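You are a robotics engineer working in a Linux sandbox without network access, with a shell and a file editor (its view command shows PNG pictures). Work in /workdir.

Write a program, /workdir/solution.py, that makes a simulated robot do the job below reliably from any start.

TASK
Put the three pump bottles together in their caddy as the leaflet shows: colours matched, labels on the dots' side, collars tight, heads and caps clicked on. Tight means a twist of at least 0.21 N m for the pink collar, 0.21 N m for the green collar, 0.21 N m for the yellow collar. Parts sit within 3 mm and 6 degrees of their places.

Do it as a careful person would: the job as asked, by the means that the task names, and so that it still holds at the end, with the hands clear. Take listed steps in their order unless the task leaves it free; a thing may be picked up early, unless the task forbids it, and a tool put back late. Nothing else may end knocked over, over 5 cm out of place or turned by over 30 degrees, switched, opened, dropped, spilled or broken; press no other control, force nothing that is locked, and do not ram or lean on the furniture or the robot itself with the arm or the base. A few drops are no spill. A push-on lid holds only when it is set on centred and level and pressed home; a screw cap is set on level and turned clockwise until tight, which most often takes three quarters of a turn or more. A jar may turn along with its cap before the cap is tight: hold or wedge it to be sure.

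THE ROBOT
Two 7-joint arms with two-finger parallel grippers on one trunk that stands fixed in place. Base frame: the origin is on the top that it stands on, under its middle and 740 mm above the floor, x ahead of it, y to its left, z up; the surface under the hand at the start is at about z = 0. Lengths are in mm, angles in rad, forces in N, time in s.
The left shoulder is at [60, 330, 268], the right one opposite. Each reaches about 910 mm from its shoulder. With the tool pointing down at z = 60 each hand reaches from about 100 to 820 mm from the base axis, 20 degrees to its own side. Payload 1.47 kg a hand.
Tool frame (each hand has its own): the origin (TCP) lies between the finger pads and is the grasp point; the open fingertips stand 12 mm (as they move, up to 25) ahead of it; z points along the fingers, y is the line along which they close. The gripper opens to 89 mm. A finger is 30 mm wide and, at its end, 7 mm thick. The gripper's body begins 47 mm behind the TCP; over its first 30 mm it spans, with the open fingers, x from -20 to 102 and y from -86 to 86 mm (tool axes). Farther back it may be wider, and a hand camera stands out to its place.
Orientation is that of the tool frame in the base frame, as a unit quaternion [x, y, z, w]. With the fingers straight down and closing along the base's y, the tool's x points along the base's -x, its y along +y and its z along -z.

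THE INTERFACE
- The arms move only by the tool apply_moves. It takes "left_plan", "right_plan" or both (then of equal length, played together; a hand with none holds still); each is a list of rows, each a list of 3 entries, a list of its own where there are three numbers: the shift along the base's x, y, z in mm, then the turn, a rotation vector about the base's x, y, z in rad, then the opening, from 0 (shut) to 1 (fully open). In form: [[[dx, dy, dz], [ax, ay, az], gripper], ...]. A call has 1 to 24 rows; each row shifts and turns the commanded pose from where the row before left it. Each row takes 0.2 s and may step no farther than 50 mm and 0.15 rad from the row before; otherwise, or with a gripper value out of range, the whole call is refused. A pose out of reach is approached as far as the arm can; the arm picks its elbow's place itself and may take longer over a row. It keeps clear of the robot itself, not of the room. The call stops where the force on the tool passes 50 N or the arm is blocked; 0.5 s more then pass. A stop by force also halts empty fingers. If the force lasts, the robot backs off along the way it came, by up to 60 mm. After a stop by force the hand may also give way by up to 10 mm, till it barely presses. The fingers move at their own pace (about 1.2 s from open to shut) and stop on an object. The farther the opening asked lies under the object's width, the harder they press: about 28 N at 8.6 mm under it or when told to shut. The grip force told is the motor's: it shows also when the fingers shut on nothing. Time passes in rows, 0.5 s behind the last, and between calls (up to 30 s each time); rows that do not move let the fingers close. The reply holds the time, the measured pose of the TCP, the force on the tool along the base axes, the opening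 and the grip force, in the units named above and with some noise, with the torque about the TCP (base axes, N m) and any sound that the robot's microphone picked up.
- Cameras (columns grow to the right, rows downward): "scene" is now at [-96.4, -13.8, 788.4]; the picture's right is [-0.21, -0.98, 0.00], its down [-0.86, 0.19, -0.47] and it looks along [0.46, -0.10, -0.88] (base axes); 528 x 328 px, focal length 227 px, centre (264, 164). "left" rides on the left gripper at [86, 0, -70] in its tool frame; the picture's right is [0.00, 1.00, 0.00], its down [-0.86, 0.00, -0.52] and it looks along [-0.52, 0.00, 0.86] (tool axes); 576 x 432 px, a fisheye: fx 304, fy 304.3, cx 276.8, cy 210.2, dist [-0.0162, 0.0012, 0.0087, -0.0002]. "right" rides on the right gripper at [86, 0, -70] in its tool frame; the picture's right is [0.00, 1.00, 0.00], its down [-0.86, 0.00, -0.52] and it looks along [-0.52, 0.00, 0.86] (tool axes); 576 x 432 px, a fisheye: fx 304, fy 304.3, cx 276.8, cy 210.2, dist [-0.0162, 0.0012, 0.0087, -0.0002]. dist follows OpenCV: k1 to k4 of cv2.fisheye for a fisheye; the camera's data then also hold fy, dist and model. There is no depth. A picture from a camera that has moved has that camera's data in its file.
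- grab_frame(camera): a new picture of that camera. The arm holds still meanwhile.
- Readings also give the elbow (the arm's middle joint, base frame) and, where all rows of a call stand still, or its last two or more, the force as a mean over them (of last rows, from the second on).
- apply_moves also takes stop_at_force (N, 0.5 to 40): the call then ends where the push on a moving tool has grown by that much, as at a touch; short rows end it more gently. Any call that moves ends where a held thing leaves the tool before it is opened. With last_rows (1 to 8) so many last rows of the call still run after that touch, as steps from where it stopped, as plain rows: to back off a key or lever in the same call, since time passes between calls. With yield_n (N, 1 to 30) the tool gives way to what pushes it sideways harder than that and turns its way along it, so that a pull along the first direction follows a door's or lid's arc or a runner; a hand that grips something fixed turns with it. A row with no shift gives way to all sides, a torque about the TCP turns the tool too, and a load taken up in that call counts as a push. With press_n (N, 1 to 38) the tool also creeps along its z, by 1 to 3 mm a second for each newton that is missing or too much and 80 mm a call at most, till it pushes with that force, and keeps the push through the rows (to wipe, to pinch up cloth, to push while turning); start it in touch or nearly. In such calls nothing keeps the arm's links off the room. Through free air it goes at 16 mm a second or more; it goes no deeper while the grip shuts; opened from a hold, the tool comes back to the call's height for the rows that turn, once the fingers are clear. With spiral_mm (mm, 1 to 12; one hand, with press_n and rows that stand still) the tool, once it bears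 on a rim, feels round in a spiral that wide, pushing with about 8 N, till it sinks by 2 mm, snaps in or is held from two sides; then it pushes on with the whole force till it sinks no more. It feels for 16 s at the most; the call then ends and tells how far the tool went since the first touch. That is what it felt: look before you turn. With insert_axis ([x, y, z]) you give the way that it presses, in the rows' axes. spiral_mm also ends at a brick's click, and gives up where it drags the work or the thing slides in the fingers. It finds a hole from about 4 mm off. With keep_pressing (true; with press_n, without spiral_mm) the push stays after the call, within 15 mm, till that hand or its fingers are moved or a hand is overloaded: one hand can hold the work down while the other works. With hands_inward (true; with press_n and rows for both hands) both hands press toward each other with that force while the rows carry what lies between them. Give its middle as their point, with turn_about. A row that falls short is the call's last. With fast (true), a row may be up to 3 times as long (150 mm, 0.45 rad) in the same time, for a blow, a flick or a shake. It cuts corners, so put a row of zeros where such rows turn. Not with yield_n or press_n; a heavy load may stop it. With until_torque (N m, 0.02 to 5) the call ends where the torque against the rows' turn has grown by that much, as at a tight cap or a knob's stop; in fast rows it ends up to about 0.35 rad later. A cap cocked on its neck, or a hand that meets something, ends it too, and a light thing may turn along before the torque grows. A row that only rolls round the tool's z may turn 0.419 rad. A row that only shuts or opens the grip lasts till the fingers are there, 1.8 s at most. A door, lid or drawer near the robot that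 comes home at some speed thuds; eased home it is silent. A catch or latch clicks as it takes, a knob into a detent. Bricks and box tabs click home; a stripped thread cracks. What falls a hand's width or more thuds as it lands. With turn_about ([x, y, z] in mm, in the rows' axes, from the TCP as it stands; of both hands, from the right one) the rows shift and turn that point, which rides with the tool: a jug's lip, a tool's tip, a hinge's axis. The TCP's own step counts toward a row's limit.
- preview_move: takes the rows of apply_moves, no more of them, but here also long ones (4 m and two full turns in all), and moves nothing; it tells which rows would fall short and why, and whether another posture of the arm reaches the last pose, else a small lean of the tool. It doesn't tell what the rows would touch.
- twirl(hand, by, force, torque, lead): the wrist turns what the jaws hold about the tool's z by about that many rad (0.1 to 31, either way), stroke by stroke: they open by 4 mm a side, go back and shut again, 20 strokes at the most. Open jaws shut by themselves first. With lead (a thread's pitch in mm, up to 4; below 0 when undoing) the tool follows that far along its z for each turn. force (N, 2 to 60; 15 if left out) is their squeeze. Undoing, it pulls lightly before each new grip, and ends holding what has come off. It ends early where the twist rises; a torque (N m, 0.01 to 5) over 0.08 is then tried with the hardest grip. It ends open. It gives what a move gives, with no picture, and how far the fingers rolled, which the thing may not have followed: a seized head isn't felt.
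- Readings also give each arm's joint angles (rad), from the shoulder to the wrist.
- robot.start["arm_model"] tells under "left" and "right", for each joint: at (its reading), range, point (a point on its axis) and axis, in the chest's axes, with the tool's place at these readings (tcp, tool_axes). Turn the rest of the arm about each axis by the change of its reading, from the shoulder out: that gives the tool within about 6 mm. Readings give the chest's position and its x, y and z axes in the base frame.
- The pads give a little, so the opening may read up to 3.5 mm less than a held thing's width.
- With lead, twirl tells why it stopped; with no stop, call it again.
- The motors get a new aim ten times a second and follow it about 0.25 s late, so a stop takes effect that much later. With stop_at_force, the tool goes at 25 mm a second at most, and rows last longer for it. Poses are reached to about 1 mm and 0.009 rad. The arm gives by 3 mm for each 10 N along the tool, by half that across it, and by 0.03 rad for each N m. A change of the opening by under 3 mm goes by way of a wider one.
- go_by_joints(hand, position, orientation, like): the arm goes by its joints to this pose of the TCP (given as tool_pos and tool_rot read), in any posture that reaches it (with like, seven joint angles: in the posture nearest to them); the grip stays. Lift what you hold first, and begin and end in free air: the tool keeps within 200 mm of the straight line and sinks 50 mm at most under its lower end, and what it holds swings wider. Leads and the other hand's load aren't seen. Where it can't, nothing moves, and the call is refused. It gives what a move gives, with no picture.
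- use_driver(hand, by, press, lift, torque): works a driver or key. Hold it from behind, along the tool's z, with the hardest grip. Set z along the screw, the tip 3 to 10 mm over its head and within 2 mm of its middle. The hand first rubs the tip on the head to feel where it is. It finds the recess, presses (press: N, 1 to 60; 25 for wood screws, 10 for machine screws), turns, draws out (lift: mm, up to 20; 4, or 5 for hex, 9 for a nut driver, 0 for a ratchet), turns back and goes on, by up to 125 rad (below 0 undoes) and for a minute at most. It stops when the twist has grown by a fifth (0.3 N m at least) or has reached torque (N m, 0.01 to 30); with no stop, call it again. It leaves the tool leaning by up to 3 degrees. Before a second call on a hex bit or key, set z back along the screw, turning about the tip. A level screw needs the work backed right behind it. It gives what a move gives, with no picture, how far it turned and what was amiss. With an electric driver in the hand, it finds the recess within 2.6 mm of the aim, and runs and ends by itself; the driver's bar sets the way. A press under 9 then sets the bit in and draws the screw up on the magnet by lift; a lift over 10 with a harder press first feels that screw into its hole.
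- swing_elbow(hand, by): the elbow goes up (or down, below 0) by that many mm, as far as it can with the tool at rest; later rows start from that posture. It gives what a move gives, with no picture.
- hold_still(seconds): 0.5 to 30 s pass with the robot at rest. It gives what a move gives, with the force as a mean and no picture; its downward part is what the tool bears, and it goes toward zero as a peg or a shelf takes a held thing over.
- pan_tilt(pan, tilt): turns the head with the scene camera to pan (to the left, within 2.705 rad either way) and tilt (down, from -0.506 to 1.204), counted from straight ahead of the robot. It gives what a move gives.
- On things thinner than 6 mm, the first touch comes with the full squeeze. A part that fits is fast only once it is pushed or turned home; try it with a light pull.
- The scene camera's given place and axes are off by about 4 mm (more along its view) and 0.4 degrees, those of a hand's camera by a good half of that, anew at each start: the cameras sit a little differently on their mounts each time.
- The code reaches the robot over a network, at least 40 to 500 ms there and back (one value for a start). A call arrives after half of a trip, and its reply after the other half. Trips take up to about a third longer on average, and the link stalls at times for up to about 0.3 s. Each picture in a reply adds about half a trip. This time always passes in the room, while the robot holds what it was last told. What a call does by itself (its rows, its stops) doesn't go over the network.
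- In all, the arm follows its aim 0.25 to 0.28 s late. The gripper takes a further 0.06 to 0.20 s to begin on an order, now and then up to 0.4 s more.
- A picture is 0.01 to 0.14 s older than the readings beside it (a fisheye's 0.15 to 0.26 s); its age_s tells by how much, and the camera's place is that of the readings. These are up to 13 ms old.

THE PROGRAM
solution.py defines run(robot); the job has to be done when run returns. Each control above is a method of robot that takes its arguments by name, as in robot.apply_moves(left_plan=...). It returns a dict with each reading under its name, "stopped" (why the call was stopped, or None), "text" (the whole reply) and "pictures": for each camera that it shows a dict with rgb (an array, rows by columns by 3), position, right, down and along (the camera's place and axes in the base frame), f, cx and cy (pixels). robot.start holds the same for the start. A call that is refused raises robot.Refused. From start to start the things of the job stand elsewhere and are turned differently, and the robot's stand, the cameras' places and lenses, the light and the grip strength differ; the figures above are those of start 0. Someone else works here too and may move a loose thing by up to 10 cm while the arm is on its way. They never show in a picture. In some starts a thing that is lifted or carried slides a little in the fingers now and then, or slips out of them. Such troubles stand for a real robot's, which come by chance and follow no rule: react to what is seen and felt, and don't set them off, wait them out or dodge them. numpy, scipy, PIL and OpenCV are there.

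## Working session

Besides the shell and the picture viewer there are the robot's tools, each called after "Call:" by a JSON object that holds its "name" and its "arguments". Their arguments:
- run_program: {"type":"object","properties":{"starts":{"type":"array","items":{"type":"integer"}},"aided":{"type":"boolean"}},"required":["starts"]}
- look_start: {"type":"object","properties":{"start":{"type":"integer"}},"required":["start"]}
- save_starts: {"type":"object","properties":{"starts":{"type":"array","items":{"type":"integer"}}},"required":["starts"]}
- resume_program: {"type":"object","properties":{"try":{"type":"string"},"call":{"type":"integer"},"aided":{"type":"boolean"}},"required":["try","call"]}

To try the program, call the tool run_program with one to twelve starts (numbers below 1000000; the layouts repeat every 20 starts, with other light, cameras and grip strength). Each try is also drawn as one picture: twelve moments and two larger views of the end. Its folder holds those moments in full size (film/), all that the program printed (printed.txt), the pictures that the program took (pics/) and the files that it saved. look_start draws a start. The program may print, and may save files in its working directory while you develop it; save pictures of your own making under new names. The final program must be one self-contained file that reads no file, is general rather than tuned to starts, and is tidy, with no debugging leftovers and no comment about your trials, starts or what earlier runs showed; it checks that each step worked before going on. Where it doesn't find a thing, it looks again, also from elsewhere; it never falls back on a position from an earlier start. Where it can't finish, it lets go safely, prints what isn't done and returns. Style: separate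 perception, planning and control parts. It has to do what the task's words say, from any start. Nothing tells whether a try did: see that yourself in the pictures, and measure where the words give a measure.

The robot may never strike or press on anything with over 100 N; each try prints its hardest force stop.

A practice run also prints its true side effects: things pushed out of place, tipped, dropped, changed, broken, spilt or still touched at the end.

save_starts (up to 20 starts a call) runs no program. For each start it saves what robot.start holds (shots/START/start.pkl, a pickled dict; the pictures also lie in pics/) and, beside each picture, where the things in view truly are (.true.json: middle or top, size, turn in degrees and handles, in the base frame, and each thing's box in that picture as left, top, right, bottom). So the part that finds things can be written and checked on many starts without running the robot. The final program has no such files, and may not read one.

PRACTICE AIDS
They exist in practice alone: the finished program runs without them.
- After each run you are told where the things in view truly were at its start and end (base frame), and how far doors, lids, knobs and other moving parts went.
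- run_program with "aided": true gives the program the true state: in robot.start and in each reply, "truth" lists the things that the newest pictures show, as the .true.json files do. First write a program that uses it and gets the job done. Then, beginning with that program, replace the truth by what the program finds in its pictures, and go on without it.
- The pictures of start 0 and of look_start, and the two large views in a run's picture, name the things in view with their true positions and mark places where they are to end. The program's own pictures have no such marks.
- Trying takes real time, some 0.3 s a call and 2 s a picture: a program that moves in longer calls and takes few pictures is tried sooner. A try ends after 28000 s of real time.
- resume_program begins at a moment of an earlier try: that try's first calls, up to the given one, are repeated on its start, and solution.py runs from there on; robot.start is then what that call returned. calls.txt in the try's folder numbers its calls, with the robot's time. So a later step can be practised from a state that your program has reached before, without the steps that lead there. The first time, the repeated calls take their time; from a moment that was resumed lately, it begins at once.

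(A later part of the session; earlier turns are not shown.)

Call:
{"name": "run_program", "arguments": {"starts": [128,129,130,131,133,134,136,138,140,141,142,146], "aided": true}}

```text
start 128: the program ran to its end; ended at 1478 s after 753 calls; force stops 0; side effects: none; picture: runs/021_start128/film.png
truly, at the start (base frame, mm): bottle caddy middle [317.0, 33.0, 20.0], turned -169.0 degrees; pink bottle middle [395.0, 197.0, 61.0], turned 42.0 degrees; pink pump middle [463.0, -360.0, 83.0], turned -90.0 degrees; green bottle middle [406.0, 377.0, 61.0], turned -114.0 degrees; green pump middle [463.0, -220.0, 83.0], turned -90.0 degrees; yellow bottle middle [631.0, 379.0, 53.0], turned -162.0 degrees; yellow pump middle [463.0, -290.0, 83.0], turned -90.0 degrees; pink collar middle [417.0, -114.0, 9.0], turned 152.0 degrees; pink pump head middle [524.0, -287.0, 8.0], turned -171.0 degrees; pink travel cap middle [99.0, 67.0, 32.0], turned 15.0 degrees; green collar middle [339.0, -251.0, 17.0], turned -90.0 degrees; green pump head middle [425.0, -57.0, 8.0], turned 72.0 degrees; green travel cap middle [564.0, 286.0, 32.0], turned 5.0 degrees; yellow collar middle [204.0, -98.0, 9.0], turned 71.0 degrees; yellow pump head middle [313.0, -337.0, 16.0], turned -146.0 degrees; yellow travel cap middle [135.0, 183.0, 32.0], turned 161.0 degrees
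truly, at the end (base frame, mm): bottle caddy middle [317.0, 33.0, 20.0], turned -169.0 degrees; pink bottle middle [392.0, 48.0, 63.0], turned -169.0 degrees; pink pump middle [391.0, 47.0, 82.0], turned -77.0 degrees; green bottle middle [318.0, 34.0, 63.0], turned -169.0 degrees; green pump middle [317.0, 34.0, 82.0], turned -92.0 degrees; yellow bottle middle [244.0, 19.0, 63.0], turned -168.0 degrees; yellow pump middle [245.0, 19.0, 82.0], turned -86.0 degrees; pink collar middle [392.0, 48.0, 112.0], turned 131.0 degrees; pink pump head middle [390.0, 50.0, 144.0], turned -169.0 degrees; pink travel cap middle [392.0, 48.0, 126.0], turned 17.0 degrees; green collar middle [318.0, 34.0, 112.0], turned -91.0 degrees; green pump head middle [317.0, 37.0, 144.0], turned -170.0 degrees; green travel cap middle [318.0, 34.0, 126.0], turned -24.0 degrees; yellow collar middle [244.0, 19.0, 112.0], turned 60.0 degrees; yellow pump head middle [244.0, 22.0, 144.0], turned -168.0 degrees; yellow travel cap middle [244.0, 19.0, 126.0], turned -175.0 degrees
All three bottles are put together.

start 129: the program ran to its end; ended at 1708 s after 851 calls; force stops 0; side effects: none; picture: runs/021_start129/film.png
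truly, at the start (base frame, mm): bottle caddy middle [416.0, 3.0, 20.0], turned 81.0 degrees; pink bottle middle [165.0, 96.0, 53.0], turned 159.0 degrees; pink pump middle [455.0, -381.0, 83.0], turned -91.0 degrees; green bottle middle [421.0, 331.0, 61.0], turned 59.0 degrees; green pump middle [456.0, -241.0, 83.0], turned -91.0 degrees; yellow bottle middle [579.0, 372.0, 23.0], turned -11.0 degrees; yellow pump middle [456.0, -311.0, 83.0], turned -91.0 degrees; pink collar middle [340.0, -289.0, 17.0], turned 180.0 degrees; pink pump head middle [225.0, 40.0, 8.0], turned -179.0 degrees; pink travel cap middle [315.0, 21.0, 32.0], turned -127.0 degrees; green collar middle [281.0, -260.0, 17.0], turned 94.0 degrees; green pump head middle [528.0, -351.0, 8.0], turned 137.0 degrees; green travel cap middle [286.0, 345.0, 40.0], turned 21.0 degrees; yellow collar middle [200.0, -255.0, 9.0], turned -42.0 degrees; yellow pump head middle [621.0, -270.0, 8.0], turned 122.0 degrees; yellow travel cap middle [406.0, 493.0, 32.0], turned 115.0 degrees
truly, at the end (base frame, mm): bottle caddy middle [416.0, 3.0, 20.0], turned 81.0 degrees; pink bottle middle [404.0, -71.0, 63.0], turned 82.0 degrees; pink pump middle [404.0, -71.0, 82.0], turned -80.0 degrees; green bottle middle [415.0, 3.0, 63.0], turned 81.0 degrees; green pump middle [416.0, 2.0, 82.0], turned -93.0 degrees; yellow bottle middle [427.0, 77.0, 63.0], turned 81.0 degrees; yellow pump middle [427.0, 77.0, 82.0], turned -95.0 degrees; pink collar middle [404.0, -71.0, 112.0], turned 159.0 degrees; pink pump head middle [407.0, -72.0, 144.0], turned 84.0 degrees; pink travel cap middle [404.0, -71.0, 126.0], turned -135.0 degrees; green collar middle [415.0, 3.0, 112.0], turned 77.0 degrees; green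 pump head middle [419.0, 2.0, 144.0], turned 81.0 degrees; green travel cap middle [415.0, 3.0, 126.0], turned 19.0 degrees; yellow collar middle [427.0, 77.0, 112.0], turned -68.0 degrees; yellow pump head middle [430.0, 76.0, 144.0], turned 81.0 degrees; yellow travel cap middle [427.0, 77.0, 126.0], turned 111.0 degrees
All three bottles are put together.

start 130: the program ran to its end; ended at 1863 s after 955 calls; force stops 0; side effects: none; picture: runs/021_start130/film.png
truly, at the start (base frame, mm): bottle caddy middle [191.0, -149.0, 20.0], turned -109.0 degrees; pink bottle middle [138.0, 254.0, 53.0], turned 46.0 degrees; pink pump middle [413.0, -510.0, 83.0], turned -90.0 degrees; green bottle middle [343.0, -88.0, 53.0], turned -73.0 degrees; green pump middle [413.0, -370.0, 83.0], turned -90.0 degrees; yellow bottle middle [544.0, 286.0, 53.0], turned -35.0 degrees; yellow pump middle [413.0, -440.0, 83.0], turned -90.0 degrees; pink collar middle [450.0, -632.0, 9.0], turned 36.0 degrees; pink pump head middle [57.0, -425.0, 8.0], turned -169.0 degrees; pink travel cap middle [280.0, 357.0, 32.0], turned -61.0 degrees; green collar middle [255.0, -618.0, 9.0], turned 42.0 degrees; green pump head middle [192.0, -307.0, 8.0], turned 77.0 degrees; green travel cap middle [209.0, 85.0, 40.0], turned 87.0 degrees; yellow collar middle [487.0, -403.0, 9.0], turned 114.0 degrees; yellow pump head middle [192.0, -345.0, 8.0], turned -98.0 degrees; yellow travel cap middle [418.0, -111.0, 32.0], turned 50.0 degrees
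truly, at the end (base frame, mm): bottle caddy middle [190.0, -149.0, 20.0], turned -110.0 degrees; pink bottle middle [216.0, -79.0, 63.0], turned -110.0 degrees; pink pump middle [216.0, -79.0, 82.0], turned -76.0 degrees; green bottle middle [191.0, -149.0, 63.0], turned -110.0 degrees; green pump middle [191.0, -149.0, 82.0], turned -102.0 degrees; yellow bottle middle [166.0, -219.0, 63.0], turned -110.0 degrees; yellow pump middle [165.0, -219.0, 82.0], turned -46.0 degrees; pink collar middle [216.0, -79.0, 112.0], turned 35.0 degrees; pink pump head middle [213.0, -78.0, 144.0], turned -110.0 degrees; pink travel cap middle [216.0, -79.0, 126.0], turned -85.0 degrees; green collar middle [191.0, -149.0, 112.0], turned 14.0 degrees; green pump head middle [188.0, -148.0, 144.0], turned -110.0 degrees; green travel cap middle [191.0, -149.0, 126.0], turned 116.0 degrees; yellow collar middle [166.0, -219.0, 112.0], turned 6.0 degrees; yellow pump head middle [162.0, -218.0, 144.0], turned -112.0 degrees; yellow travel cap middle [166.0, -219.0, 126.0], turned 75.0 degrees
All three bottles are put together.

start 131: the program ran to its end; ended at 1773 s after 949 calls; force stops 0; side effects: none; picture: runs/021_start131/film.png
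truly, at the start (base frame, mm): bottle caddy middle [239.0, -184.0, 20.0], turned 164.0 degrees; pink bottle middle [151.0, 58.0, 23.0], turned -49.0 degrees; pink pump middle [413.0, -510.0, 83.0], turned -90.0 degrees; green bottle middle [429.0, -41.0, 53.0], turned 99.0 degrees; green pump middle [413.0, -370.0, 83.0], turned -90.0 degrees; yellow bottle middle [53.0, 215.0, 53.0], turned -164.0 degrees; yellow pump middle [413.0, -440.0, 83.0], turned -90.0 degrees; pink collar middle [172.0, -628.0, 9.0], turned 51.0 degrees; pink pump head middle [376.0, -593.0, 8.0], turned 145.0 degrees; pink travel cap middle [428.0, -162.0, 32.0], turned -162.0 degrees; green collar middle [159.0, -460.0, 9.0], turned -135.0 degrees; green pump head middle [365.0, -481.0, 16.0], turned -153.0 degrees; green travel cap middle [308.0, 326.0, 32.0], turned -6.0 degrees; yellow collar middle [543.0, -464.0, 9.0], turned -60.0 degrees; yellow pump head middle [306.0, -405.0, 16.0], turned -88.0 degrees; yellow travel cap middle [324.0, -63.0, 32.0], turned -164.0 degrees
truly, at the end (base frame, mm): bottle caddy middle [239.0, -184.0, 20.0], turned 164.0 degrees; pink bottle middle [311.0, -205.0, 63.0], turned 164.0 degrees; pink pump middle [311.0, -205.0, 82.0], turned -92.0 degrees; green bottle middle [239.0, -185.0, 63.0], turned 164.0 degrees; green pump middle [239.0, -184.0, 82.0], turned -81.0 degrees; yellow bottle middle [167.0, -164.0, 63.0], turned 163.0 degrees; pink collar middle [311.0, -205.0, 112.0], turned 47.0 degrees; pink pump head middle [312.0, -203.0, 144.0], turned 163.0 degrees; pink travel cap middle [311.0, -205.0, 126.0], turned -161.0 degrees; green collar middle [239.0, -185.0, 112.0], turned -144.0 degrees; green pump head middle [240.0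, -181.0, 144.0], turned 163.0 degrees; green travel cap middle [239.0, -185.0, 126.0], turned 7.0 degrees; yellow collar middle [167.0, -164.0, 112.0], turned -69.0 degrees; yellow pump head middle [168.0, -162.0, 144.0], turned 166.0 degrees; yellow travel cap middle [167.0, -164.0, 126.0], turned -161.0 degrees
All three bottles are put together.

start 133: the program ran to its end; ended at 1670 s after 880 calls; force stops 0; side effects: none; picture: runs/021_start133/film.png
truly, at the start (base frame, mm): bottle caddy middle [206.0, -54.0, 20.0], turned 20.0 degrees; pink bottle middle [419.0, 286.0, 61.0], turned 69.0 degrees; pink pump middle [356.0, -472.0, 83.0], turned -98.0 degrees; green bottle middle [358.0, 374.0, 23.0], turned -16.0 degrees; green pump middle [376.0, -333.0, 83.0], turned -98.0 degrees; yellow bottle middle [519.0, 218.0, 53.0], turned -118.0 degrees; yellow pump middle [366.0, -402.0, 83.0], turned -98.0 degrees; pink collar middle [280.0, -445.0, 17.0], turned 37.0 degrees; pink pump head middle [495.0, -428.0, 8.0], turned -151.0 degrees; pink travel cap middle [405.0, -44.0, 32.0], turned 129.0 degrees; green collar middle [220.0, -245.0, 14.0], turned 52.0 degrees; green pump head middle [266.0, -321.0, 16.0], turned -123.0 degrees; green travel cap middle [71.0, 136.0, 32.0], turned 151.0 degrees; yellow collar middle [322.0, -184.0, 9.0], turned -125.0 degrees; yellow pump head middle [368.0, -281.0, 16.0], turned -170.0 degrees; yellow travel cap middle [147.0, 144.0, 32.0], turned -11.0 degrees
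truly, at the end (base frame, mm): bottle caddy middle [206.0, -54.0, 20.0], turned 20.0 degrees; pink bottle middle [136.0, -79.0, 63.0], turned 20.0 degrees; pink pump middle [136.0, -79.0, 82.0], turned -122.0 degrees; green bottle middle [206.0, -54.0, 63.0], turned 20.0 degrees; yellow bottle middle [277.0, -29.0, 63.0], turned 20.0 degrees; yellow pump middle [277.0, -29.0, 82.0], turned -77.0 degrees; pink collar middle [136.0, -79.0, 112.0], turned 20.0 degrees; pink pump head middle [137.0, -82.0, 144.0], turned 20.0 degrees; pink travel cap middle [136.0, -79.0, 126.0], turned 125.0 degrees; green collar middle [206.0, -54.0, 112.0], turned 23.0 degrees; green pump head middle [207.0, -56.0, 144.0], turned 20.0 degrees; green travel cap middle [206.0, -54.0, 126.0], turned 151.0 degrees; yellow collar middle [277.0, -29.0, 112.0], turned -128.0 degrees; yellow pump head middle [278.0, -32.0, 144.0], turned 23.0 degrees; yellow travel cap middle [277.0, -29.0, 126.0], turned -15.0 degrees; bottle leaflet middle [572.0, -84.0, 133.0], turned -89.0 degrees
All three bottles are put together.

start 134: the program ran to its end; ended at 1631 s after 847 calls; force stops 0; side effects: none; picture: runs/021_start134/film.png
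truly, at the start (base frame, mm): bottle caddy middle [221.0, -127.0, 20.0], turned -81.0 degrees; pink bottle middle [309.0, 376.0, 53.0], turned 45.0 degrees; pink pump middle [463.0, -460.0, 83.0], turned -90.0 degrees; green bottle middle [448.0, 184.0, 61.0], turned -133.0 degrees; green pump middle [463.0, -320.0, 83.0], turned -90.0 degrees; yellow bottle middle [148.0, 154.0, 23.0], turned 86.0 degrees; yellow pump middle [463.0, -390.0, 83.0], turned -90.0 degrees; pink collar middle [102.0, -472.0, 9.0], turned -35.0 degrees; pink pump head middle [459.0, -94.0, 8.0], turned -34.0 degrees; pink travel cap middle [413.0, 113.0, 40.0], turned 25.0 degrees; green collar middle [405.0, -382.0, 17.0], turned 81.0 degrees; green pump head middle [346.0, -75.0, 8.0], turned 111.0 degrees; green travel cap middle [364.0, 217.0, 40.0], turned -176.0 degrees; yellow collar middle [299.0, -489.0, 17.0], turned -115.0 degrees; yellow pump head middle [531.0, -324.0, 8.0], turned 83.0 degrees; yellow travel cap middle [348.0, -165.0, 32.0], turned 151.0 degrees
truly, at the end (base frame, mm): bottle caddy middle [221.0, -127.0, 20.0], turned -81.0 degrees; pink bottle middle [210.0, -52.0, 63.0], turned -81.0 degrees; pink pump middle [209.0, -53.0, 82.0], turned -81.0 degrees; green bottle middle [221.0, -127.0, 63.0], turned -79.0 degrees; green pump middle [222.0, -127.0, 82.0], turned -89.0 degrees; yellow bottle middle [232.0, -201.0, 63.0], turned -81.0 degrees; yellow pump middle [232.0, -202.0, 82.0], turned -93.0 degrees; pink collar middle [210.0, -52.0, 112.0], turned -120.0 degrees; pink pump head middle [206.0, -54.0, 144.0], turned -80.0 degrees; pink travel cap middle [210.0, -52.0, 126.0], turned -13.0 degrees; green collar middle [221.0, -127.0, 112.0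], turned 42.0 degrees; green pump head middle [219.0, -128.0, 144.0], turned -82.0 degrees; green travel cap middle [221.0, -127.0, 126.0], turned 179.0 degrees; yellow collar middle [232.0, -201.0, 112.0], turned -140.0 degrees; yellow pump head middle [229.0, -202.0, 144.0], turned -81.0 degrees; yellow travel cap middle [232.0, -201.0, 126.0], turned 158.0 degrees
All three bottles are put together.

start 136: the program ran to its end; ended at 1996 s after 918 calls; force stops 0; side effects: none; picture: runs/021_start136/film.png
truly, at the start (base frame, mm): bottle caddy middle [352.0, -143.0, 20.0], turned -23.0 degrees; pink bottle middle [592.0, 234.0, 53.0], turned -103.0 degrees; pink pump middle [463.0, -460.0, 83.0], turned -90.0 degrees; green bottle middle [193.0, 154.0, 53.0], turned 103.0 degrees; green pump middle [463.0, -320.0, 83.0], turned -90.0 degrees; yellow bottle middle [287.0, 259.0, 61.0], turned -3.0 degrees; yellow pump middle [463.0, -390.0, 83.0], turned -90.0 degrees; pink collar middle [399.0, -368.0, 17.0], turned -143.0 degrees; pink pump head middle [575.0, -417.0, 8.0], turned -90.0 degrees; pink travel cap middle [175.0, -45.0, 32.0], turned -157.0 degrees; green collar middle [605.0, -494.0, 9.0], turned -89.0 degrees; green pump head middle [140.0, -144.0, 8.0], turned 36.0 degrees; green travel cap middle [435.0, 131.0, 40.0], turned -103.0 degrees; yellow collar middle [170.0, -210.0, 9.0], turned 81.0 degrees; yellow pump head middle [223.0, -346.0, 8.0], turned 44.0 degrees; yellow travel cap middle [290.0, 159.0, 40.0], turned 0.0 degrees
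truly, at the end (base frame, mm): bottle caddy middle [352.0, -143.0, 20.0], turned -23.0 degrees; pink bottle middle [283.0, -114.0, 63.0], turned -23.0 degrees; pink pump middle [283.0, -114.0, 82.0], turned -110.0 degrees; green bottle middle [353.0, -143.0, 63.0], turned -24.0 degrees; green pump middle [353.0, -143.0, 82.0], turned -71.0 degrees; yellow bottle middle [421.0, -172.0, 63.0], turned -23.0 degrees; yellow pump middle [421.0, -172.0, 82.0], turned -98.0 degrees; pink collar middle [283.0, -114.0, 112.0], turned -162.0 degrees; pink pump head middle [282.0, -117.0, 144.0], turned -23.0 degrees; pink travel cap middle [283.0, -114.0, 126.0], turned -154.0 degrees; green collar middle [353.0, -143.0, 112.0], turned -104.0 degrees; green pump head middle [352.0, -146.0, 144.0], turned -22.0 degrees; green travel cap middle [353.0, -143.0, 126.0], turned -132.0 degrees; yellow collar middle [421.0, -172.0, 112.0], turned 60.0 degrees; yellow pump head middle [420.0, -175.0, 144.0], turned -21.0 degrees; yellow travel cap middle [421.0, -172.0, 126.0], turned 13.0 degrees
All three bottles are put together.

start 138: the program ran to its end; ended at 2326 s after 1606 calls; force stops 0; side effects: none; picture: runs/021_start138/film.png
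truly, at the start (base frame, mm): bottle caddy middle [171.0, -87.0, 20.0], turned 86.0 degrees; pink bottle middle [600.0, 230.0, 53.0], turned 80.0 degrees; pink pump middle [463.0, -460.0, 83.0], turned -90.0 degrees; green bottle middle [294.0, -41.0, 53.0], turned 172.0 degrees; green pump middle [463.0, -320.0, 83.0], turned -90.0 degrees; yellow bottle middle [201.0, 196.0, 53.0], turned -36.0 degrees; yellow pump middle [463.0, -390.0, 83.0], turned -90.0 degrees; pink collar middle [346.0, -421.0, 17.0], turned -22.0 degrees; pink pump head middle [333.0, -103.0, 8.0], turned -163.0 degrees; pink travel cap middle [494.0, 356.0, 32.0], turned 112.0 degrees; green collar middle [275.0, -545.0, 9.0], turned -84.0 degrees; green pump head middle [417.0, -585.0, 8.0], turned -25.0 degrees; green travel cap middle [278.0, 261.0, 40.0], turned 144.0 degrees; yellow collar middle [417.0, -176.0, 9.0], turned -52.0 degrees; yellow pump head middle [397.0, -364.0, 16.0], turned 47.0 degrees; yellow travel cap middle [425.0, 187.0, 40.0], turned -21.0 degrees
truly, at the end (base frame, mm): bottle caddy middle [171.0, -87.0, 20.0], turned 85.0 degrees; pink bottle middle [318.0, -191.0, 53.0], turned 96.0 degrees; pink pump middle [318.0, -191.0, 72.0], turned -74.0 degrees; green bottle middle [171.0, -87.0, 63.0], turned 85.0 degrees; yellow bottle middle [177.0, -12.0, 63.0], turned 85.0 degrees; pink collar middle [318.0, -191.0, 102.0], turned -27.0 degrees; pink pump head middle [321.0, -191.0, 135.0], turned 95.0 degrees; pink travel cap middle [318.0, -191.0, 116.0], turned 83.0 degrees; green collar middle [171.0, -87.0, 112.0], turned -96.0 degrees; green pump head middle [174.0, -87.0, 144.0], turned 87.0 degrees; green travel cap middle [171.0, -87.0,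 126.0], turned 145.0 degrees; yellow collar middle [177.0, -12.0, 112.0], turned -85.0 degrees; yellow travel cap middle [177.0, -12.0, 126.0], turned -38.0 degrees; pump board middle [375.0, -390.0, 58.0], turned -90.0 degrees; bottle leaflet middle [621.0, -117.0, 133.0], turned -92.0 degrees
Not done: the pink cap: it is not to be seen.

start 140: the program ran to its end; ended at 1645 s after 815 calls; force stops 0; side effects: none; picture: runs/021_start140/film.png
truly, at the start (base frame, mm): bottle caddy middle [344.0, -35.0, 20.0], turned -179.0 degrees; pink bottle middle [353.0, 59.0, 61.0], turned -163.0 degrees; pink pump middle [448.0, -461.0, 83.0], turned -90.0 degrees; green bottle middle [605.0, 148.0, 53.0], turned 63.0 degrees; green pump middle [449.0, -321.0, 83.0], turned -90.0 degrees; yellow bottle middle [390.0, 182.0, 61.0], turned -113.0 degrees; yellow pump middle [448.0, -391.0, 83.0], turned -90.0 degrees; pink collar middle [422.0, -208.0, 9.0], turned -14.0 degrees; pink pump head middle [568.0, -396.0, 8.0], turned -151.0 degrees; pink travel cap middle [192.0, 303.0, 32.0], turned -38.0 degrees; green collar middle [436.0, -268.0, 17.0], turned 33.0 degrees; green pump head middle [152.0, -468.0, 8.0], turned -163.0 degrees; green travel cap middle [528.0, 141.0, 32.0], turned -129.0 degrees; yellow collar middle [325.0, -123.0, 9.0], turned 24.0 degrees; yellow pump head middle [330.0, -202.0, 8.0], turned 178.0 degrees; yellow travel cap middle [412.0, 374.0, 32.0], turned 88.0 degrees
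truly, at the end (base frame, mm): bottle caddy middle [344.0, -35.0, 20.0], turned -179.0 degrees; pink bottle middle [419.0, -33.0, 63.0], turned -178.0 degrees; pink pump middle [419.0, -32.0, 82.0], turned -91.0 degrees; green bottle middle [344.0, -35.0, 63.0], turned -178.0 degrees; green pump middle [345.0, -35.0, 82.0], turned -89.0 degrees; yellow bottle middle [269.0, -37.0, 63.0], turned -180.0 degrees; yellow pump middle [270.0, -36.0, 82.0], turned -96.0 degrees; pink collar middle [419.0, -33.0, 112.0], turned -29.0 degrees; pink pump head middle [419.0, -29.0, 144.0], turned -179.0 degrees; pink travel cap middle [419.0, -33.0, 126.0], turned -33.0 degrees; green collar middle [344.0, -35.0, 112.0], turned 5.0 degrees; green pump head middle [345.0, -32.0, 144.0], turned -179.0 degrees; green travel cap middle [344.0, -35.0, 126.0], turned -127.0 degrees; yellow collar middle [269.0, -37.0, 112.0], turned 9.0 degrees; yellow pump head middle [270.0, -33.0, 144.0], turned -179.0 degrees; yellow travel cap middle [269.0, -37.0, 126.0], turned 81.0 degrees
All three bottles are put together.

start 141: the program ran to its end; ended at 1539 s after 832 calls; force stops 0; side effects: none; picture: runs/021_start141/film.png
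truly, at the start (base frame, mm): bottle caddy middle [395.0, 0.0, 20.0], turned -90.0 degrees; pink bottle middle [410.0, 166.0, 61.0], turned 162.0 degrees; pink pump middle [463.0, -360.0, 83.0], turned -90.0 degrees; green bottle middle [583.0, 348.0, 53.0], turned 5.0 degrees; green pump middle [463.0, -220.0, 83.0], turned -90.0 degrees; yellow bottle middle [262.0, 448.0, 53.0], turned -180.0 degrees; yellow pump middle [463.0, -290.0, 83.0], turned -90.0 degrees; pink collar middle [252.0, 16.0, 9.0], turned -23.0 degrees; pink pump head middle [338.0, -331.0, 16.0], turned -174.0 degrees; pink travel cap middle [253.0, -53.0, 32.0], turned 155.0 degrees; green collar middle [180.0, -366.0, 9.0], turned 179.0 degrees; green pump head middle [464.0, -13.0, 8.0], turned -58.0 degrees; green travel cap middle [122.0, 122.0, 32.0], turned 36.0 degrees; yellow collar middle [260.0, -296.0, 17.0], turned -101.0 degrees; yellow pump head middle [367.0, -288.0, 16.0], turned -118.0 degrees; yellow travel cap middle [194.0, 317.0, 19.0], turned 88.0 degrees
truly, at the end (base frame, mm): bottle caddy middle [395.0, 0.0, 20.0], turned -90.0 degrees; pink bottle middle [395.0, 75.0, 63.0], turned -90.0 degrees; pink pump middle [395.0, 76.0, 82.0], turned -84.0 degrees; green bottle middle [395.0, 1.0, 63.0], turned -90.0 degrees; green pump middle [395.0, 1.0, 82.0], turned -86.0 degrees; yellow bottle middle [395.0, -75.0, 63.0], turned -90.0 degrees; yellow pump middle [396.0, -75.0, 82.0], turned -65.0 degrees; pink collar middle [395.0, 75.0, 112.0], turned -31.0 degrees; pink pump head middle [392.0, 76.0, 144.0], turned -90.0 degrees; pink travel cap middle [395.0, 75.0, 126.0], turned 156.0 degrees; green collar middle [395.0, 1.0, 112.0], turned 143.0 degrees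; green pump head middle [392.0, 1.0, 144.0], turned -90.0 degrees; green travel cap middle [395.0, 1.0, 126.0], turned 69.0 degrees; yellow collar middle [395.0, -75.0, 112.0], turned -111.0 degrees; yellow pump head middle [393.0, -75.0, 144.0], turned -89.0 degrees; yellow travel cap middle [395.0, -75.0, 126.0], turned 95.0 degrees
All three bottles are put together.

start 142: the program ran to its end; ended at 1923 s after 866 calls; force stops 0; side effects: none; picture: runs/021_start142/film.png
truly, at the start (base frame, mm): bottle caddy middle [305.0, 9.0, 20.0], turned -101.0 degrees; pink bottle middle [328.0, 178.0, 61.0], turned 59.0 degrees; pink pump middle [340.0, -362.0, 83.0], turned -91.0 degrees; green bottle middle [209.0, 308.0, 61.0], turned 110.0 degrees; green pump middle [344.0, -222.0, 83.0], turned -91.0 degrees; yellow bottle middle [69.0, 157.0, 53.0], turned -167.0 degrees; yellow pump middle [342.0, -292.0, 83.0], turned -91.0 degrees; pink collar middle [455.0, -357.0, 9.0], turned 120.0 degrees; pink pump head middle [247.0, -368.0, 16.0], turned -25.0 degrees; pink travel cap middle [293.0, 486.0, 32.0], turned 177.0 degrees; green collar middle [130.0, -33.0, 9.0], turned -174.0 degrees; green pump head middle [188.0, 23.0, 8.0], turned 108.0 degrees; green travel cap middle [173.0, 118.0, 32.0], turned -6.0 degrees; yellow collar middle [387.0, -462.0, 9.0], turned 53.0 degrees; yellow pump head middle [216.0, -232.0, 16.0], turned -15.0 degrees; yellow travel cap middle [442.0, 383.0, 19.0], turned -84.0 degrees
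truly, at the end (base frame, mm): bottle caddy middle [305.0, 9.0, 20.0], turned -101.0 degrees; pink bottle middle [320.0, 83.0, 63.0], turned -100.0 degrees; pink pump middle [319.0, 83.0, 82.0], turned -92.0 degrees; green bottle middle [304.0, 10.0, 63.0], turned -101.0 degrees; yellow bottle middle [290.0, -64.0, 63.0], turned -101.0 degrees; yellow pump middle [289.0, -64.0, 82.0], turned -87.0 degrees; pink collar middle [320.0, 83.0, 112.0], turned 112.0 degrees; pink pump head middle [316.0, 84.0, 145.0], turned -98.0 degrees; pink travel cap middle [320.0, 83.0, 126.0], turned -152.0 degrees; green collar middle [304.0, 10.0, 112.0], turned 178.0 degrees; green pump head middle [301.0, 10.0, 144.0], turned -101.0 degrees; green travel cap middle [304.0, 10.0, 126.0], turned -25.0 degrees; yellow collar middle [290.0, -64.0, 112.0], turned 35.0 degrees; yellow pump head middle [286.0, -63.0, 144.0], turned -102.0 degrees; yellow travel cap middle [290.0, -64.0, 126.0], turned -109.0 degrees; bottle leaflet middle [515.0, -18.0, 133.0], turned -91.0 degrees
All three bottles are put together.

start 146: the program ran to its end; ended at 1677 s after 883 calls; force stops 0; side effects: none; picture: runs/021_start146/film.png
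truly, at the start (base frame, mm): bottle caddy middle [423.0, -2.0, 20.0], turned -111.0 degrees; pink bottle middle [185.0, 419.0, 53.0], turned -143.0 degrees; pink pump middle [435.0, -364.0, 83.0], turned -98.0 degrees; green bottle middle [556.0, 367.0, 23.0], turned -4.0 degrees; green pump middle [454.0, -225.0, 83.0], turned -98.0 degrees; yellow bottle middle [385.0, 232.0, 61.0], turned -29.0 degrees; yellow pump middle [444.0, -295.0, 83.0], turned -98.0 degrees; pink collar middle [525.0, -285.0, 9.0], turned -96.0 degrees; pink pump head middle [575.0, -258.0, 8.0], turned -107.0 degrees; pink travel cap middle [251.0, 206.0, 40.0], turned -42.0 degrees; green collar middle [376.0, -470.0, 9.0], turned 171.0 degrees; green pump head middle [279.0, -415.0, 8.0], turned -5.0 degrees; green travel cap middle [395.0, 349.0, 40.0], turned 1.0 degrees; yellow collar middle [243.0, 21.0, 9.0], turned 83.0 degrees; yellow pump head middle [274.0, -81.0, 8.0], turned 176.0 degrees; yellow travel cap middle [416.0, 476.0, 19.0], turned -98.0 degrees
truly, at the end (base frame, mm): bottle caddy middle [423.0, -2.0, 20.0], turned -111.0 degrees; pink bottle middle [450.0, 68.0, 63.0], turned -110.0 degrees; pink pump middle [450.0, 69.0, 82.0], turned -92.0 degrees; green bottle middle [423.0, -2.0, 63.0], turned -110.0 degrees; green pump middle [424.0, -2.0, 82.0], turned -94.0 degrees; yellow bottle middle [397.0, -72.0, 63.0], turned -111.0 degrees; yellow pump middle [396.0, -72.0, 82.0], turned -101.0 degrees; pink collar middle [450.0, 68.0, 112.0], turned -110.0 degrees; pink pump head middle [447.0, 70.0, 144.0], turned -107.0 degrees; pink travel cap middle [450.0, 68.0, 126.0], turned -15.0 degrees; green collar middle [423.0, -2.0, 112.0], turned 165.0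 degrees; green pump head middle [421.0, 0.0, 144.0], turned -111.0 degrees; green travel cap middle [423.0, -2.0, 126.0], turned -30.0 degrees; yellow collar middle [397.0, -72.0, 112.0], turned 77.0 degrees; yellow pump head middle [393.0, -71.0, 144.0], turned -111.0 degrees; yellow travel cap middle [397.0, -72.0, 126.0], turned -122.0 degrees
All three bottles are put together.
```

```bash
cd /workdir; grep -n "install yellow head" runs/021_start138/log.txt; awk '/install yellow head/{f=1} f' runs/021_start138/log.txt | head -60 | cut -c1-200; echo; grep -h "SETBACK\|HEARD\|VALUEERROR\|NO LOOK\|LOST\|TURNED\|is_raised\|Traceback\|NONE" runs/021_start1{28,29,30,31,33,34,36,40,41,42,46}/log.txt | cut -c1-150
```

```text
176:1037s #546 install yellow head seated=True err[-0.5  0.5 -0. ] tilt 1-1 yaw-0
1037s #546 install yellow head seated=True err[-0.5  0.5 -0. ] tilt 1-1 yaw-0

1049s #556 update pink cap q0.89 lead0.37 since0 err[-0.8 -0.3 -0. ] tilt 0+0 
1049s #556 grasp pink cap left tilt0>seat open53 
1068s #566 pick w38.8 err[-0.7 -0.1 -0.2] tilt 0+0 
1074s #568 SETBACK the arm fell short
1080s #572 fit_hold v106 d[-0.1  0.  -0.2] [-0.3  0.8 -0. ] err[-1.4 -0.6  0. ] tilt 1+0 
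1104s #588 update pink cap q0.84 lead0.33 since107 err[-0.1  0.  -0. ] tilt 0+0 
1104s #588 grasp pink cap right tilt0>seat open53 
1113s #595 pick w37.8 err[-0.8  0.2  0.3] tilt 0+0 
1118s #599 fit_hold v110 d[-0.8 -0.  -0.5] [-0.1  0.8  0. ] err[-0.9 -1.  -0.1] tilt 0+1 
1120s #602 fit_hold v111 d[ 0.1 -0.  -0. ] [ 0.1 -0.1 -0.1] err[-0.2 -0.4 -0. ] tilt 0+1 
1120s #602   follow caddy 4 True q [0.28, 0.78, 0.76, 0.0] d[ 0.2 -0.2] err[-1.4 -0.6 -0.1] tilt 0+0 yaw-0
1120s #602   follow pink bottle 1 True q [0.8] d[0.  0.1] err[-0.4 -0.3 -0.1] tilt 0+0 yaw-0
1132s #611   feel 6.0 touch h5.7 off [0.2 0.7] 
1138s #615   feel 6.0 touch h4.9 off [ 0.5 -0.3] 
1144s #620   feel 6.0 touch h5.4 off [ 0.4 -1.1] 
1152s #626   feel 6.0 touch h6.2 off [-0.   1.6] 
1158s #631 TRUTH MOVE pink bottle [165.0, -162.0, 63.0] 85.0 0 -> [163.0, -162.0, 67.0] 85.0 1
1158s #631 TRUTH MOVE pink pump [165.0, -162.0, 82.0] -85.0 0 -> [163.0, -162.0, 87.0] -85.0 1
1158s #631 TRUTH MOVE pink collar [165.0, -162.0, 112.0] -39.0 0 -> [163.0, -162.0, 117.0] -39.0 1
1158s #631 TRUTH MOVE pink pump head [168.0, -162.0, 145.0] 84.0 0 -> [166.0, -162.0, 150.0] 84.0 1
1158s #631   feel 6.0 touch h4.8 off [-0.6 -0.3] snap
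1159s #632 TRUTH MOVE pink bottle [163.0, -162.0, 67.0] 85.0 1 -> [162.0, -163.0, 92.0] 85.0 1
1159s #632 TRUTH MOVE pink pump [163.0, -162.0, 87.0] -85.0 1 -> [163.0, -163.0, 112.0] -85.0 1
1159s #632 TRUTH MOVE pink collar [163.0, -162.0, 117.0] -39.0 1 -> [162.0, -163.0, 142.0] -39.0 1
1159s #632 TRUTH MOVE pink pump head [166.0, -162.0, 150.0] 84.0 1 -> [165.0, -162.0, 175.0] 84.0 1
1160s #635 fit_hold v112 d[ 0.   0.1 -0.1] [-0.3 -0.2  0. ] err[-0.7 -0.2  0.6] tilt 1-0 
1160s #635 is_raised False err[ -0.4   0.7 -29.1] tilt 1-1 yaw+1 
1161s #636 TRUTH MOVE pink bottle [164.0, -163.0, 92.0] 85.0 1 -> [165.0, -162.0, 145.0] 84.0 1
1161s #636 TRUTH MOVE pink pump [165.0, -162.0, 111.0] -85.0 1 -> [165.0, -162.0, 164.0] -86.0 1
1161s #636 TRUTH MOVE pink collar [164.0, -162.0, 141.0] -39.0 1 -> [165.0, -162.0, 194.0] -39.0 1
1161s #636 TRUTH MOVE pink pump head [167.0, -162.0, 174.0] 84.0 1 -> [168.0, -162.0, 227.0] 83.0 1
1163s #637 TRUTH MOVE pink bottle [165.0, -162.0, 145.0] 84.0 1 -> [161.0, -225.0, 143.0] 84.0 1
1163s #637 TRUTH MOVE pink pump [165.0, -162.0, 164.0] -86.0 1 -> [161.0, -224.0, 163.0] -86.0 1
1163s #637 TRUTH MOVE pink collar [165.0, -162.0, 194.0] -39.0 1 -> [161.0, -224.0, 193.0] -39.0 1
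1163s #637 TRUTH MOVE pink pump head [168.0, -162.0, 227.0] 83.0 1 -> [164.0, -224.0, 225.0] 83.0 1
1164s #639 fit_hold v113 d[-0.2  0.2  0.1] [ 0.5  0.1 -0.1] err[-1.1 -0.4  0.6] tilt 1-1 
1165s #640 TRUTH MOVE pink bottle [161.0, -224.0, 143.0] 84.0 1 -> [165.0, -160.0, 147.0] 84.0 1
1165s #640 TRUTH MOVE pink pump [161.0, -224.0, 163.0] -86.0 1 -> [165.0, -159.0, 167.0] -86.0 1
1165s #640 TRUTH MOVE pink collar [161.0, -224.0, 193.0] -39.0 1 -> [164.0, -159.0, 197.0] -39.0 1
1165s #640 TRUTH MOVE pink pump head [164.0, -224.0, 226.0] 83.0 1 -> [167.0, -159.0, 230.0] 83.0 1
1166s #642 fit_hold v114 d[ 0.  -0.1  0.1] [ 0.5  0.2 -0. ] err[-0.2 -1.   0.8] tilt 1-0 
1166s #642   follow caddy 4 True q [0.57, 0.03, 0.76, 0.0] d[-0.1  0. ] err[-1.5 -0.6 -0.1] tilt 0+0 yaw+0
1166s #642   follow pink bottle 1 False q [0.03] d[0. 0.] err[ -1.1  -2.3 -84.1] tilt 1-1 yaw+2
1166s #642 SETBACK its bottle is not in its place
1168s #643 TRUTH MOVE pink bottle [165.0, -160.0, 147.0] 84.0 1 -> [313.0, -193.0, 73.0] 93.0 1
1168s #643 TRUTH MOVE pink pump [165.0, -160.0, 167.0] -86.0 1 -> [313.0, -193.0, 93.0] -77.0 1
1168s #643 TRUTH MOVE pink collar [164.0, -159.0, 197.0] -39.0 1 -> [312.0, -192.0, 123.0] -31.0 1
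1168s #643 TRUTH MOVE pink pump head [168.0, -159.0, 230.0] 83.0 1 -> [315.0, -192.0, 156.0] 92.0 1
1170s #644 TRUTH MOVE pink bottle [313.0, -193.0, 73.0] 93.0 1 -> [311.0, -191.0, 53.0] 93.0 1
1170s #644 TRUTH MOVE pink pump [313.0, -193.0, 93.0] -77.0 1 -> [311.0, -190.0, 73.0] -77.0 1
1170s #644 TRUTH MOVE pink collar [312.0, -192.0, 123.0] -31.0 1 -> [311.0, -190.0, 103.0] -31.0 1
1170s #644 TRUTH MOVE pink pump head [315.0, -192.0, 156.0] 92.0 1 -> [314.0, -190.0, 136.0] 92.0 1
1170s #644 SETBACK the right hand did not arrive (stopped in row 1 (right hand): the force on the tool changed by as much as was asked; the commanded pose now lies on the row's line, as far
1171s #645 TRUTH MOVE pink bottle [311.0, -191.0, 53.0] 93.0 1 -> [312.0, -194.0, 74.0] 93.0 1
1171s #645 TRUTH MOVE pink pump [311.0, -190.0, 73.0] -77.0 1 -> [312.0, -194.0, 94.0] -77.0 1
1171s #645 TRUTH MOVE pink collar [311.0, -190.0, 103.0] -31.0 1 -> [312.0, -194.0, 124.0] -31.0 1
1171s #645 TRUTH MOVE pink pump head [314.0, -190.0, 136.0] 92.0 1 -> [315.0, -193.0, 156.0] 92.0 1
1173s #646 TRUTH MOVE pink bottle [312.0, -194.0, 74.0] 93.0 1 -> [312.0, -193.0, 54.0] 93.0 1

683s #361 SETBACK it is no longer where it was
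535s #293 SETBACK the right hand did not arrive (stopped in row 4 (right hand): the held thing left the tool; the commanded pose is now the measured o
538s #295 SETBACK it slipped out of the fingers
1338s #635 SETBACK it is no longer where it was
1172s #529 SETBACK there is no clear way to carry it
1235s #557 SETBACK there is no clear way to carry it
563s #340 SETBACK the arm fell short
939s #525 SETBACK it is no longer where it was
1602s #833 turn_head TURNED 
1483s #764 SETBACK it is no longer where it was
340s #174 HEARD thud
340s #174 SETBACK the left hand did not arrive (stopped in row 16 (left hand): the held thing left the tool; the commanded pose is now the measured on
343s #176 SETBACK it slipped out of the fingers
1618s #715 turn_head TURNED 
922s #430 SETBACK it is no longer where it was
1281s #585 SETBACK there is no clear way to carry it
744s #407 SETBACK it is no longer where it was
308s #150 SETBACK there is no clear way to carry it
349s #172 SETBACK there is no clear way to carry it
1113s #481 SETBACK it is no longer where it was
```

```bash
cd /workdir; sed -n '/^59[5-9] /p;/^6[0-3][0-9] /p' runs/021_start138/calls.log | cut -c1-215 | head -42; sed -n '/^56[6-9] /p' runs/021_start138/calls.log | cut -c1-400; grep -h "feel" runs/02[01]_*/log.txt | grep -v "h1[0-9]\|h[2-9][0-9]" | awk '{print $4,$5}' | sort | uniq -c
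```

```text
595 1112.9 apply r 1x[ 0.  0. 35.]  [311.1, -190.8, 97.2] y-1.51 t0.00 F [0.5, 0.3, -0.6] M [-0.02, 0.01, 0.02] w 37.8   held [-1.2 -0.  30.2] 0
596 1116.1 apply r 13x[-146.8   29.5  140.6]  [163.6, -160.2, 237.2] y-1.65 t0.00 F [0.1, -1.1, 0.1] M [0.0, -0.02, -0.01] w 37.8   held [-0.8  0.3 30.2] 0
597 1117.5 apply r 4x[ -4.5 -61.    0. ]  [158.0, -221.5, 237.3] y-1.65 t0.00 F [0.1, 0.8, 0.0] M [-0.01, 0.0, -0.01] w 37.8   held [-0.5 -0.1 30.3] 0
598 1118.2 apply r 1x[0. 0. 0.]  [158.1, -221.3, 237.5] y-1.65 t0.00 F [1.0, -0.9, -0.3] M [0.01, -0.01, 0.0] w 37.8   held [-0.8 -0.2 29.5] 0
600 1119.5 apply r 3x[ 5.7 61.  -0.1]  [165.6, -159.5, 236.4] y-1.65 t0.01 F [1.3, -0.3, 0.7] M [-0.01, 0.02, 0.03] w 37.8   held [-1.7 -0.6 29.4] 0
601 1120.2 apply r 1x[0. 0. 0.]  [165.6, -159.8, 236.4] y-1.65 t0.00 F [-0.6, 0.8, 0.0] M [-0.02, -0.05, 0.03] w 37.8   held [-1.3 -0.6 29.4] 0
603 1121.2 apply r 1x[-1.  -0.6  0. ]  [164.8, -160.2, 236.0] y-1.66 t0.01 F [-0.6, 0.0, -0.2] M [-0.03, -0.01, 0.0] w 37.8   held [-1.4  0.3 30. ] 1
604 1122.6 apply r 4x[ -0.2  -0.2 -19.7] {'stop_at_force': 6.0} [164.6, -160.9, 217.3] y-1.66 t0.01 F [-0.2, -1.0, -0.4] M [0.02, 0.0, -0.02] w 37.8   held [-0.7  0.5 30.3] 1
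605 1123.5 apply r 2x[ 0.   0.5 -1. ]  [164.4, -161.2, 216.0] y-1.66 t0.00 F [-0.6, -0.8, -1.1] M [-0.01, -0.01, 0.0] w 37.8   held [-0.6  0.6 30. ] 0
606 1124.5 apply r 2x[0.2 0.6 0.2]  [165.7, -160.1, 216.8] y-1.66 t0.02 F [0.0, 0.1, 0.0] M [0.0, -0.04, 0.0] w 37.8   held [-1.5  0.2 29.8] 1
607 1125.4 apply r 2x[-0.8 -0.2 -0.4]  [164.9, -160.0, 216.7] y-1.66 t0.01 F [0.8, -0.1, -1.1] M [-0.02, 0.02, -0.02] w 37.8   held [-0.6  0.2 29.7] 1
608 1127.4 apply r 7x[ -0.3  -0.4 -32.4] {'stop_at_force': 6.0} [164.1, -160.7, 184.6] y-1.66 t0.00 F [-0.7, -0.5, -0.7] M [0.01, 0.01, -0.01] w 37.8   held [-1.2 -0.  29.6] 0
609 1128.3 apply r 2x[ 0.5  0.3 -0.3]  [164.3, -159.9, 183.9] y-1.65 t0.01 F [-0.6, 0.2, 0.6] M [-0.01, -0.01, -0.01] w 37.8   held [-0.8 -0.2 29.9] 1
610 1129.3 apply r 2x[ 0.2 -0.3  0.3]  [164.3, -160.0, 183.7] y-1.65 t0.01 F [0.5, 0.3, 0.2] M [0.0, 0.01, 0.0] w 37.8   held [-0.7 -0.2 29.7] 1
611 1132.2 apply r 12x[  0.3  -0.4 -29.7] {'stop_at_force': 6.0} [164.8, -159.7, 161.1] y-1.66 t0.01 F [-1.3, -0.6, 1.1] M [-0.01, 0.05, 0.03] w 37.8 {'stopped': 'stopped in row 12 (right hand): FORCE'} [0.83, -1.03
612 1133.0 apply r 1x[-0.2 -0.7 23.3]  [164.7, -162.2, 185.2] y-1.66 t0.01 F [-0.8, 0.2, -1.1] M [0.02, 0.03, -0.01] w 37.8   held [-0.6  0.2 30.2] 1
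613 1133.7 apply r 1x[-0.2  0.5 -0.9] {'stop_at_force': 6.0} [164.4, -160.9, 184.2] y-1.66 t0.01 F [-0.8, 0.2, -0.2] M [-0.01, -0.06, 0.03] w 37.8   held [-0.9 -0.4 30.2] 1
614 1134.7 apply r 2x[ 0.1 -0.8  0.1]  [164.4, -162.1, 184.1] y-1.65 t0.01 F [0.4, -0.2, -0.4] M [-0.03, 0.03, -0.03] w 37.8   held [-0.8 -0.3 30.1] 0
615 1137.8 apply r 13x[  0.1   0.4 -30.1] {'stop_at_force': 6.0} [165.0, -162.0, 160.3] y-1.66 t0.01 F [-0.1, 0.9, -0.3] M [0.02, 0.03, 0.0] w 37.8 {'stopped': 'stopped in row 13 (right hand): FORCE'} [0.83, -1.03, 
616 1138.6 apply r 1x[-0.5  0.3 24.1]  [164.7, -161.9, 185.5] y-1.65 t0.02 F [-0.2, 0.1, -0.1] M [0.0, 0.01, 0.01] w 37.8   held [-0.6  0.4 29.5] 1
617 1139.3 apply r 1x[ 0.   2.8 -1.2] {'stop_at_force': 6.0} [164.2, -158.5, 183.6] y-1.65 t0.01 F [0.3, -0.8, -0.2] M [-0.04, 0.01, -0.02] w 37.8   held [-1.2 -0.4 29.6] 1
618 1140.3 apply r 2x[ 0.5 -0.6  0.7]  [164.3, -158.5, 184.2] y-1.66 t0.01 F [0.9, 0.5, -0.4] M [-0.02, -0.03, 0.02] w 37.8   held [-1.3 -0.2 30.2] 1
619 1141.2 apply r 2x[ 0.3 -0.4  0.1]  [165.2, -159.4, 184.0] y-1.65 t0.01 F [0.5, -0.9, 0.1] M [-0.01, -0.04, -0.01] w 37.8   held [-1.3 -0.1 30. ] 1
620 1144.2 apply r 12x[ -0.5   0.3 -30. ] {'stop_at_force': 6.0} [165.1, -160.2, 160.8] y-1.65 t0.01 F [-0.3, -1.0, 0.0] M [-0.02, 0.0, 0.01] w 37.8 {'stopped': 'stopped in row 12 (right hand): FORCE'} [0.83, -1.02,
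621 1145.0 apply r 1x[-0.4  1.1 23.6]  [165.2, -159.3, 183.9] y-1.65 t0.01 F [-0.3, -0.6, 0.2] M [0.0, 0.03, 0.05] w 37.8   held [-0.4 -0.2 29.9] 1
622 1145.7 apply r 1x[ 0.7 -1.2  0.4] {'stop_at_force': 6.0} [165.3, -159.9, 184.3] y-1.66 t0.01 F [-0.7, -0.4, 1.2] M [0.0, -0.04, 0.01] w 37.8   held [-0.9 -0.2 30.3] 1
623 1146.7 apply r 2x[ 0.6 -0.6  0. ]  [166.0, -161.2, 185.1] y-1.65 t0.01 F [-0.4, 0.8, -0.4] M [0.02, 0.05, 0.04] w 37.8   held [-0.6  0.  30.1] 1
624 1147.6 apply r 2x[-0.1  0.5 -0.6]  [166.0, -161.2, 185.2] y-1.65 t0.01 F [0.2, -0.3, -0.2] M [0.0, -0.02, 0.0] w 37.8   held [-0.6  0.  30.2] 1
625 1148.6 apply r 2x[-0.1  0.5 -0.7]  [166.1, -160.0, 184.1] y-1.65 t0.02 F [0.0, 0.2, -0.6] M [-0.02, 0.0, 0.02] w 37.8   held [-1.5 -0.2 30.1] 1
626 1151.6 apply r 13x[ -0.2  -0.5 -30.1] {'stop_at_force': 6.0} [165.9, -158.9, 161.6] y-1.66 t0.01 F [-0.4, 0.2, 0.1] M [-0.02, 0.03, -0.01] w 37.8 {'stopped': 'stopped in row 12 (right hand): FORCE'} [0.83, -1.02
627 1152.3 apply r 1x[ 0.  -1.6 22.8]  [165.8, -161.0, 184.0] y-1.65 t0.01 F [-0.2, 1.0, -1.0] M [-0.01, 0.03, 0.02] w 37.8   held [-0.6  0.3 30. ] 1
628 1153.1 apply r 1x[-2.5  0.7  0.3] {'stop_at_force': 6.0} [164.2, -160.2, 184.0] y-1.65 t0.01 F [0.6, 0.8, -0.7] M [0.01, -0.01, -0.01] w 37.8   held [-1.5 -0.1 30. ] 1
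629 1154.0 apply r 2x[-0.9 -0.1  0.3]  [163.0, -159.8, 185.2] y-1.65 t0.01 F [-1.0, -1.2, -0.6] M [-0.03, 0.0, 0.01] w 37.8   held [-0.9  0.1 30.2] 1
630 1155.0 apply r 2x[ 0.2 -0.3 -0.7]  [162.8, -160.1, 183.9] y-1.66 t0.01 F [0.5, -0.1, -1.0] M [0.01, -0.02, 0.02] w 37.8   held [-0.5  0.3 29.9] 1
631 1158.0 apply r 12x[  0.5  -0.2 -29.9] {'stop_at_force': 6.0} [162.7, -160.6, 160.2] y-1.65 t0.01 F [0.8, 0.6, 0.2] M [0.04, 0.03, -0.01] w 37.8 {'stopped': 'stopped in row 12 (right hand): FORCE', 'heard': 'snap
632 1158.8 apply r 1x[ 0.6  0.3 24.2]  [162.0, -161.2, 185.2] y-1.65 t0.01 F [0.4, -0.1, -0.4] M [0.02, -0.03, -0.03] w 37.8   held [-0.5 -0.1 30.2] 1
633 1159.5 apply r 1x[2.6 0.8 0. ]  [164.1, -160.9, 184.7] y-1.65 t0.01 F [-0.1, 0.1, -1.1] M [-0.04, 0.03, 0.03] w 37.8   held [-0.9 -0.1 29.7] 1
634 1160.3 apply r 1x[0. 0. 0.]  [164.1, -160.9, 184.7] y-1.65 t0.01 F [1.4, 0.5, -1.0] M [-0.01, -0.04, -0.02] w 37.8   held [-0.9 -0.1 29.7] 1
636 1161.4 apply r 2x[ 0.5 -0.1 52.4]  [164.8, -160.2, 237.7] y-1.66 t0.01 F [0.1, 0.8, -0.7] M [0.03, 0.0, 0.04] w 37.8   held [-0.5  0.2 29.7] 1
637 1162.8 apply r 4x[ -5.3 -62.7   0. ]  [160.4, -222.5, 236.0] y-1.66 t0.01 F [-0.3, 1.0, -1.2] M [-0.02, 0.01, 0.02] w 37.8   held [-1.1  0.6 30. ] 1
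638 1163.5 apply r 1x[0. 0. 0.]  [160.4, -222.4, 236.2] y-1.66 t0.01 F [0.0, 0.0, -0.9] M [0.01, -0.01, -0.02] w 37.8   held [-1.3  0.6 30.2] 1
566 1067.7 apply l 1x[ 0.  0. 35.]  [493.2, 354.9, 96.5] y-1.72 t0.00 F [-0.5, -0.2, 0.5] M [-0.02, 0.01, 0.01] w 38.8   held [ 1.2 -0.3 29.5] 0
567 1073.1 apply l 24x[-310.8 -489.3  197.1]  [183.8, -135.9, 295.3] y-2.04 t0.01 F [-0.5, -0.2, -0.5] M [0.01, -0.02, -0.01] w 38.8   held [ 1.1 -0.3 29.3] 0
568 1074.4 apply l 5x[-18.3 -28.8 -56. ]  [165.1, -163.7, 252.5] y-2.06 t0.00 F [1.1, 0.2, -0.1] M [0.01, 0.0, 0.01] w 38.8 {'left hand out of reach, approached as far as the arm can': 'row 4 (row 4: the arm would meet the other arm; short by 14.0 mm and 0.0 rad)'}  held [ 1.1  0.4 29.5] 0
569 1076.0 apply l 4x[  96.9  -18.1 -103.8]  [263.0, -180.1, 148.3] y-2.20 t0.00 F [0.1, -0.4, 0.0] M [0.04, -0.06, 0.03] w 38.8   held [ 1.5  0.1 29.3] 0
     72 12.0 free
      1 12.0 touch
     82 15.0 free
      1 15.600000000000001 free
      8 3.0 touch
     56 4.0 free
     89 4.0 touch
     37 5.0 free
     27 5.0 touch
     65 6.0 free
     99 6.0 touch
```

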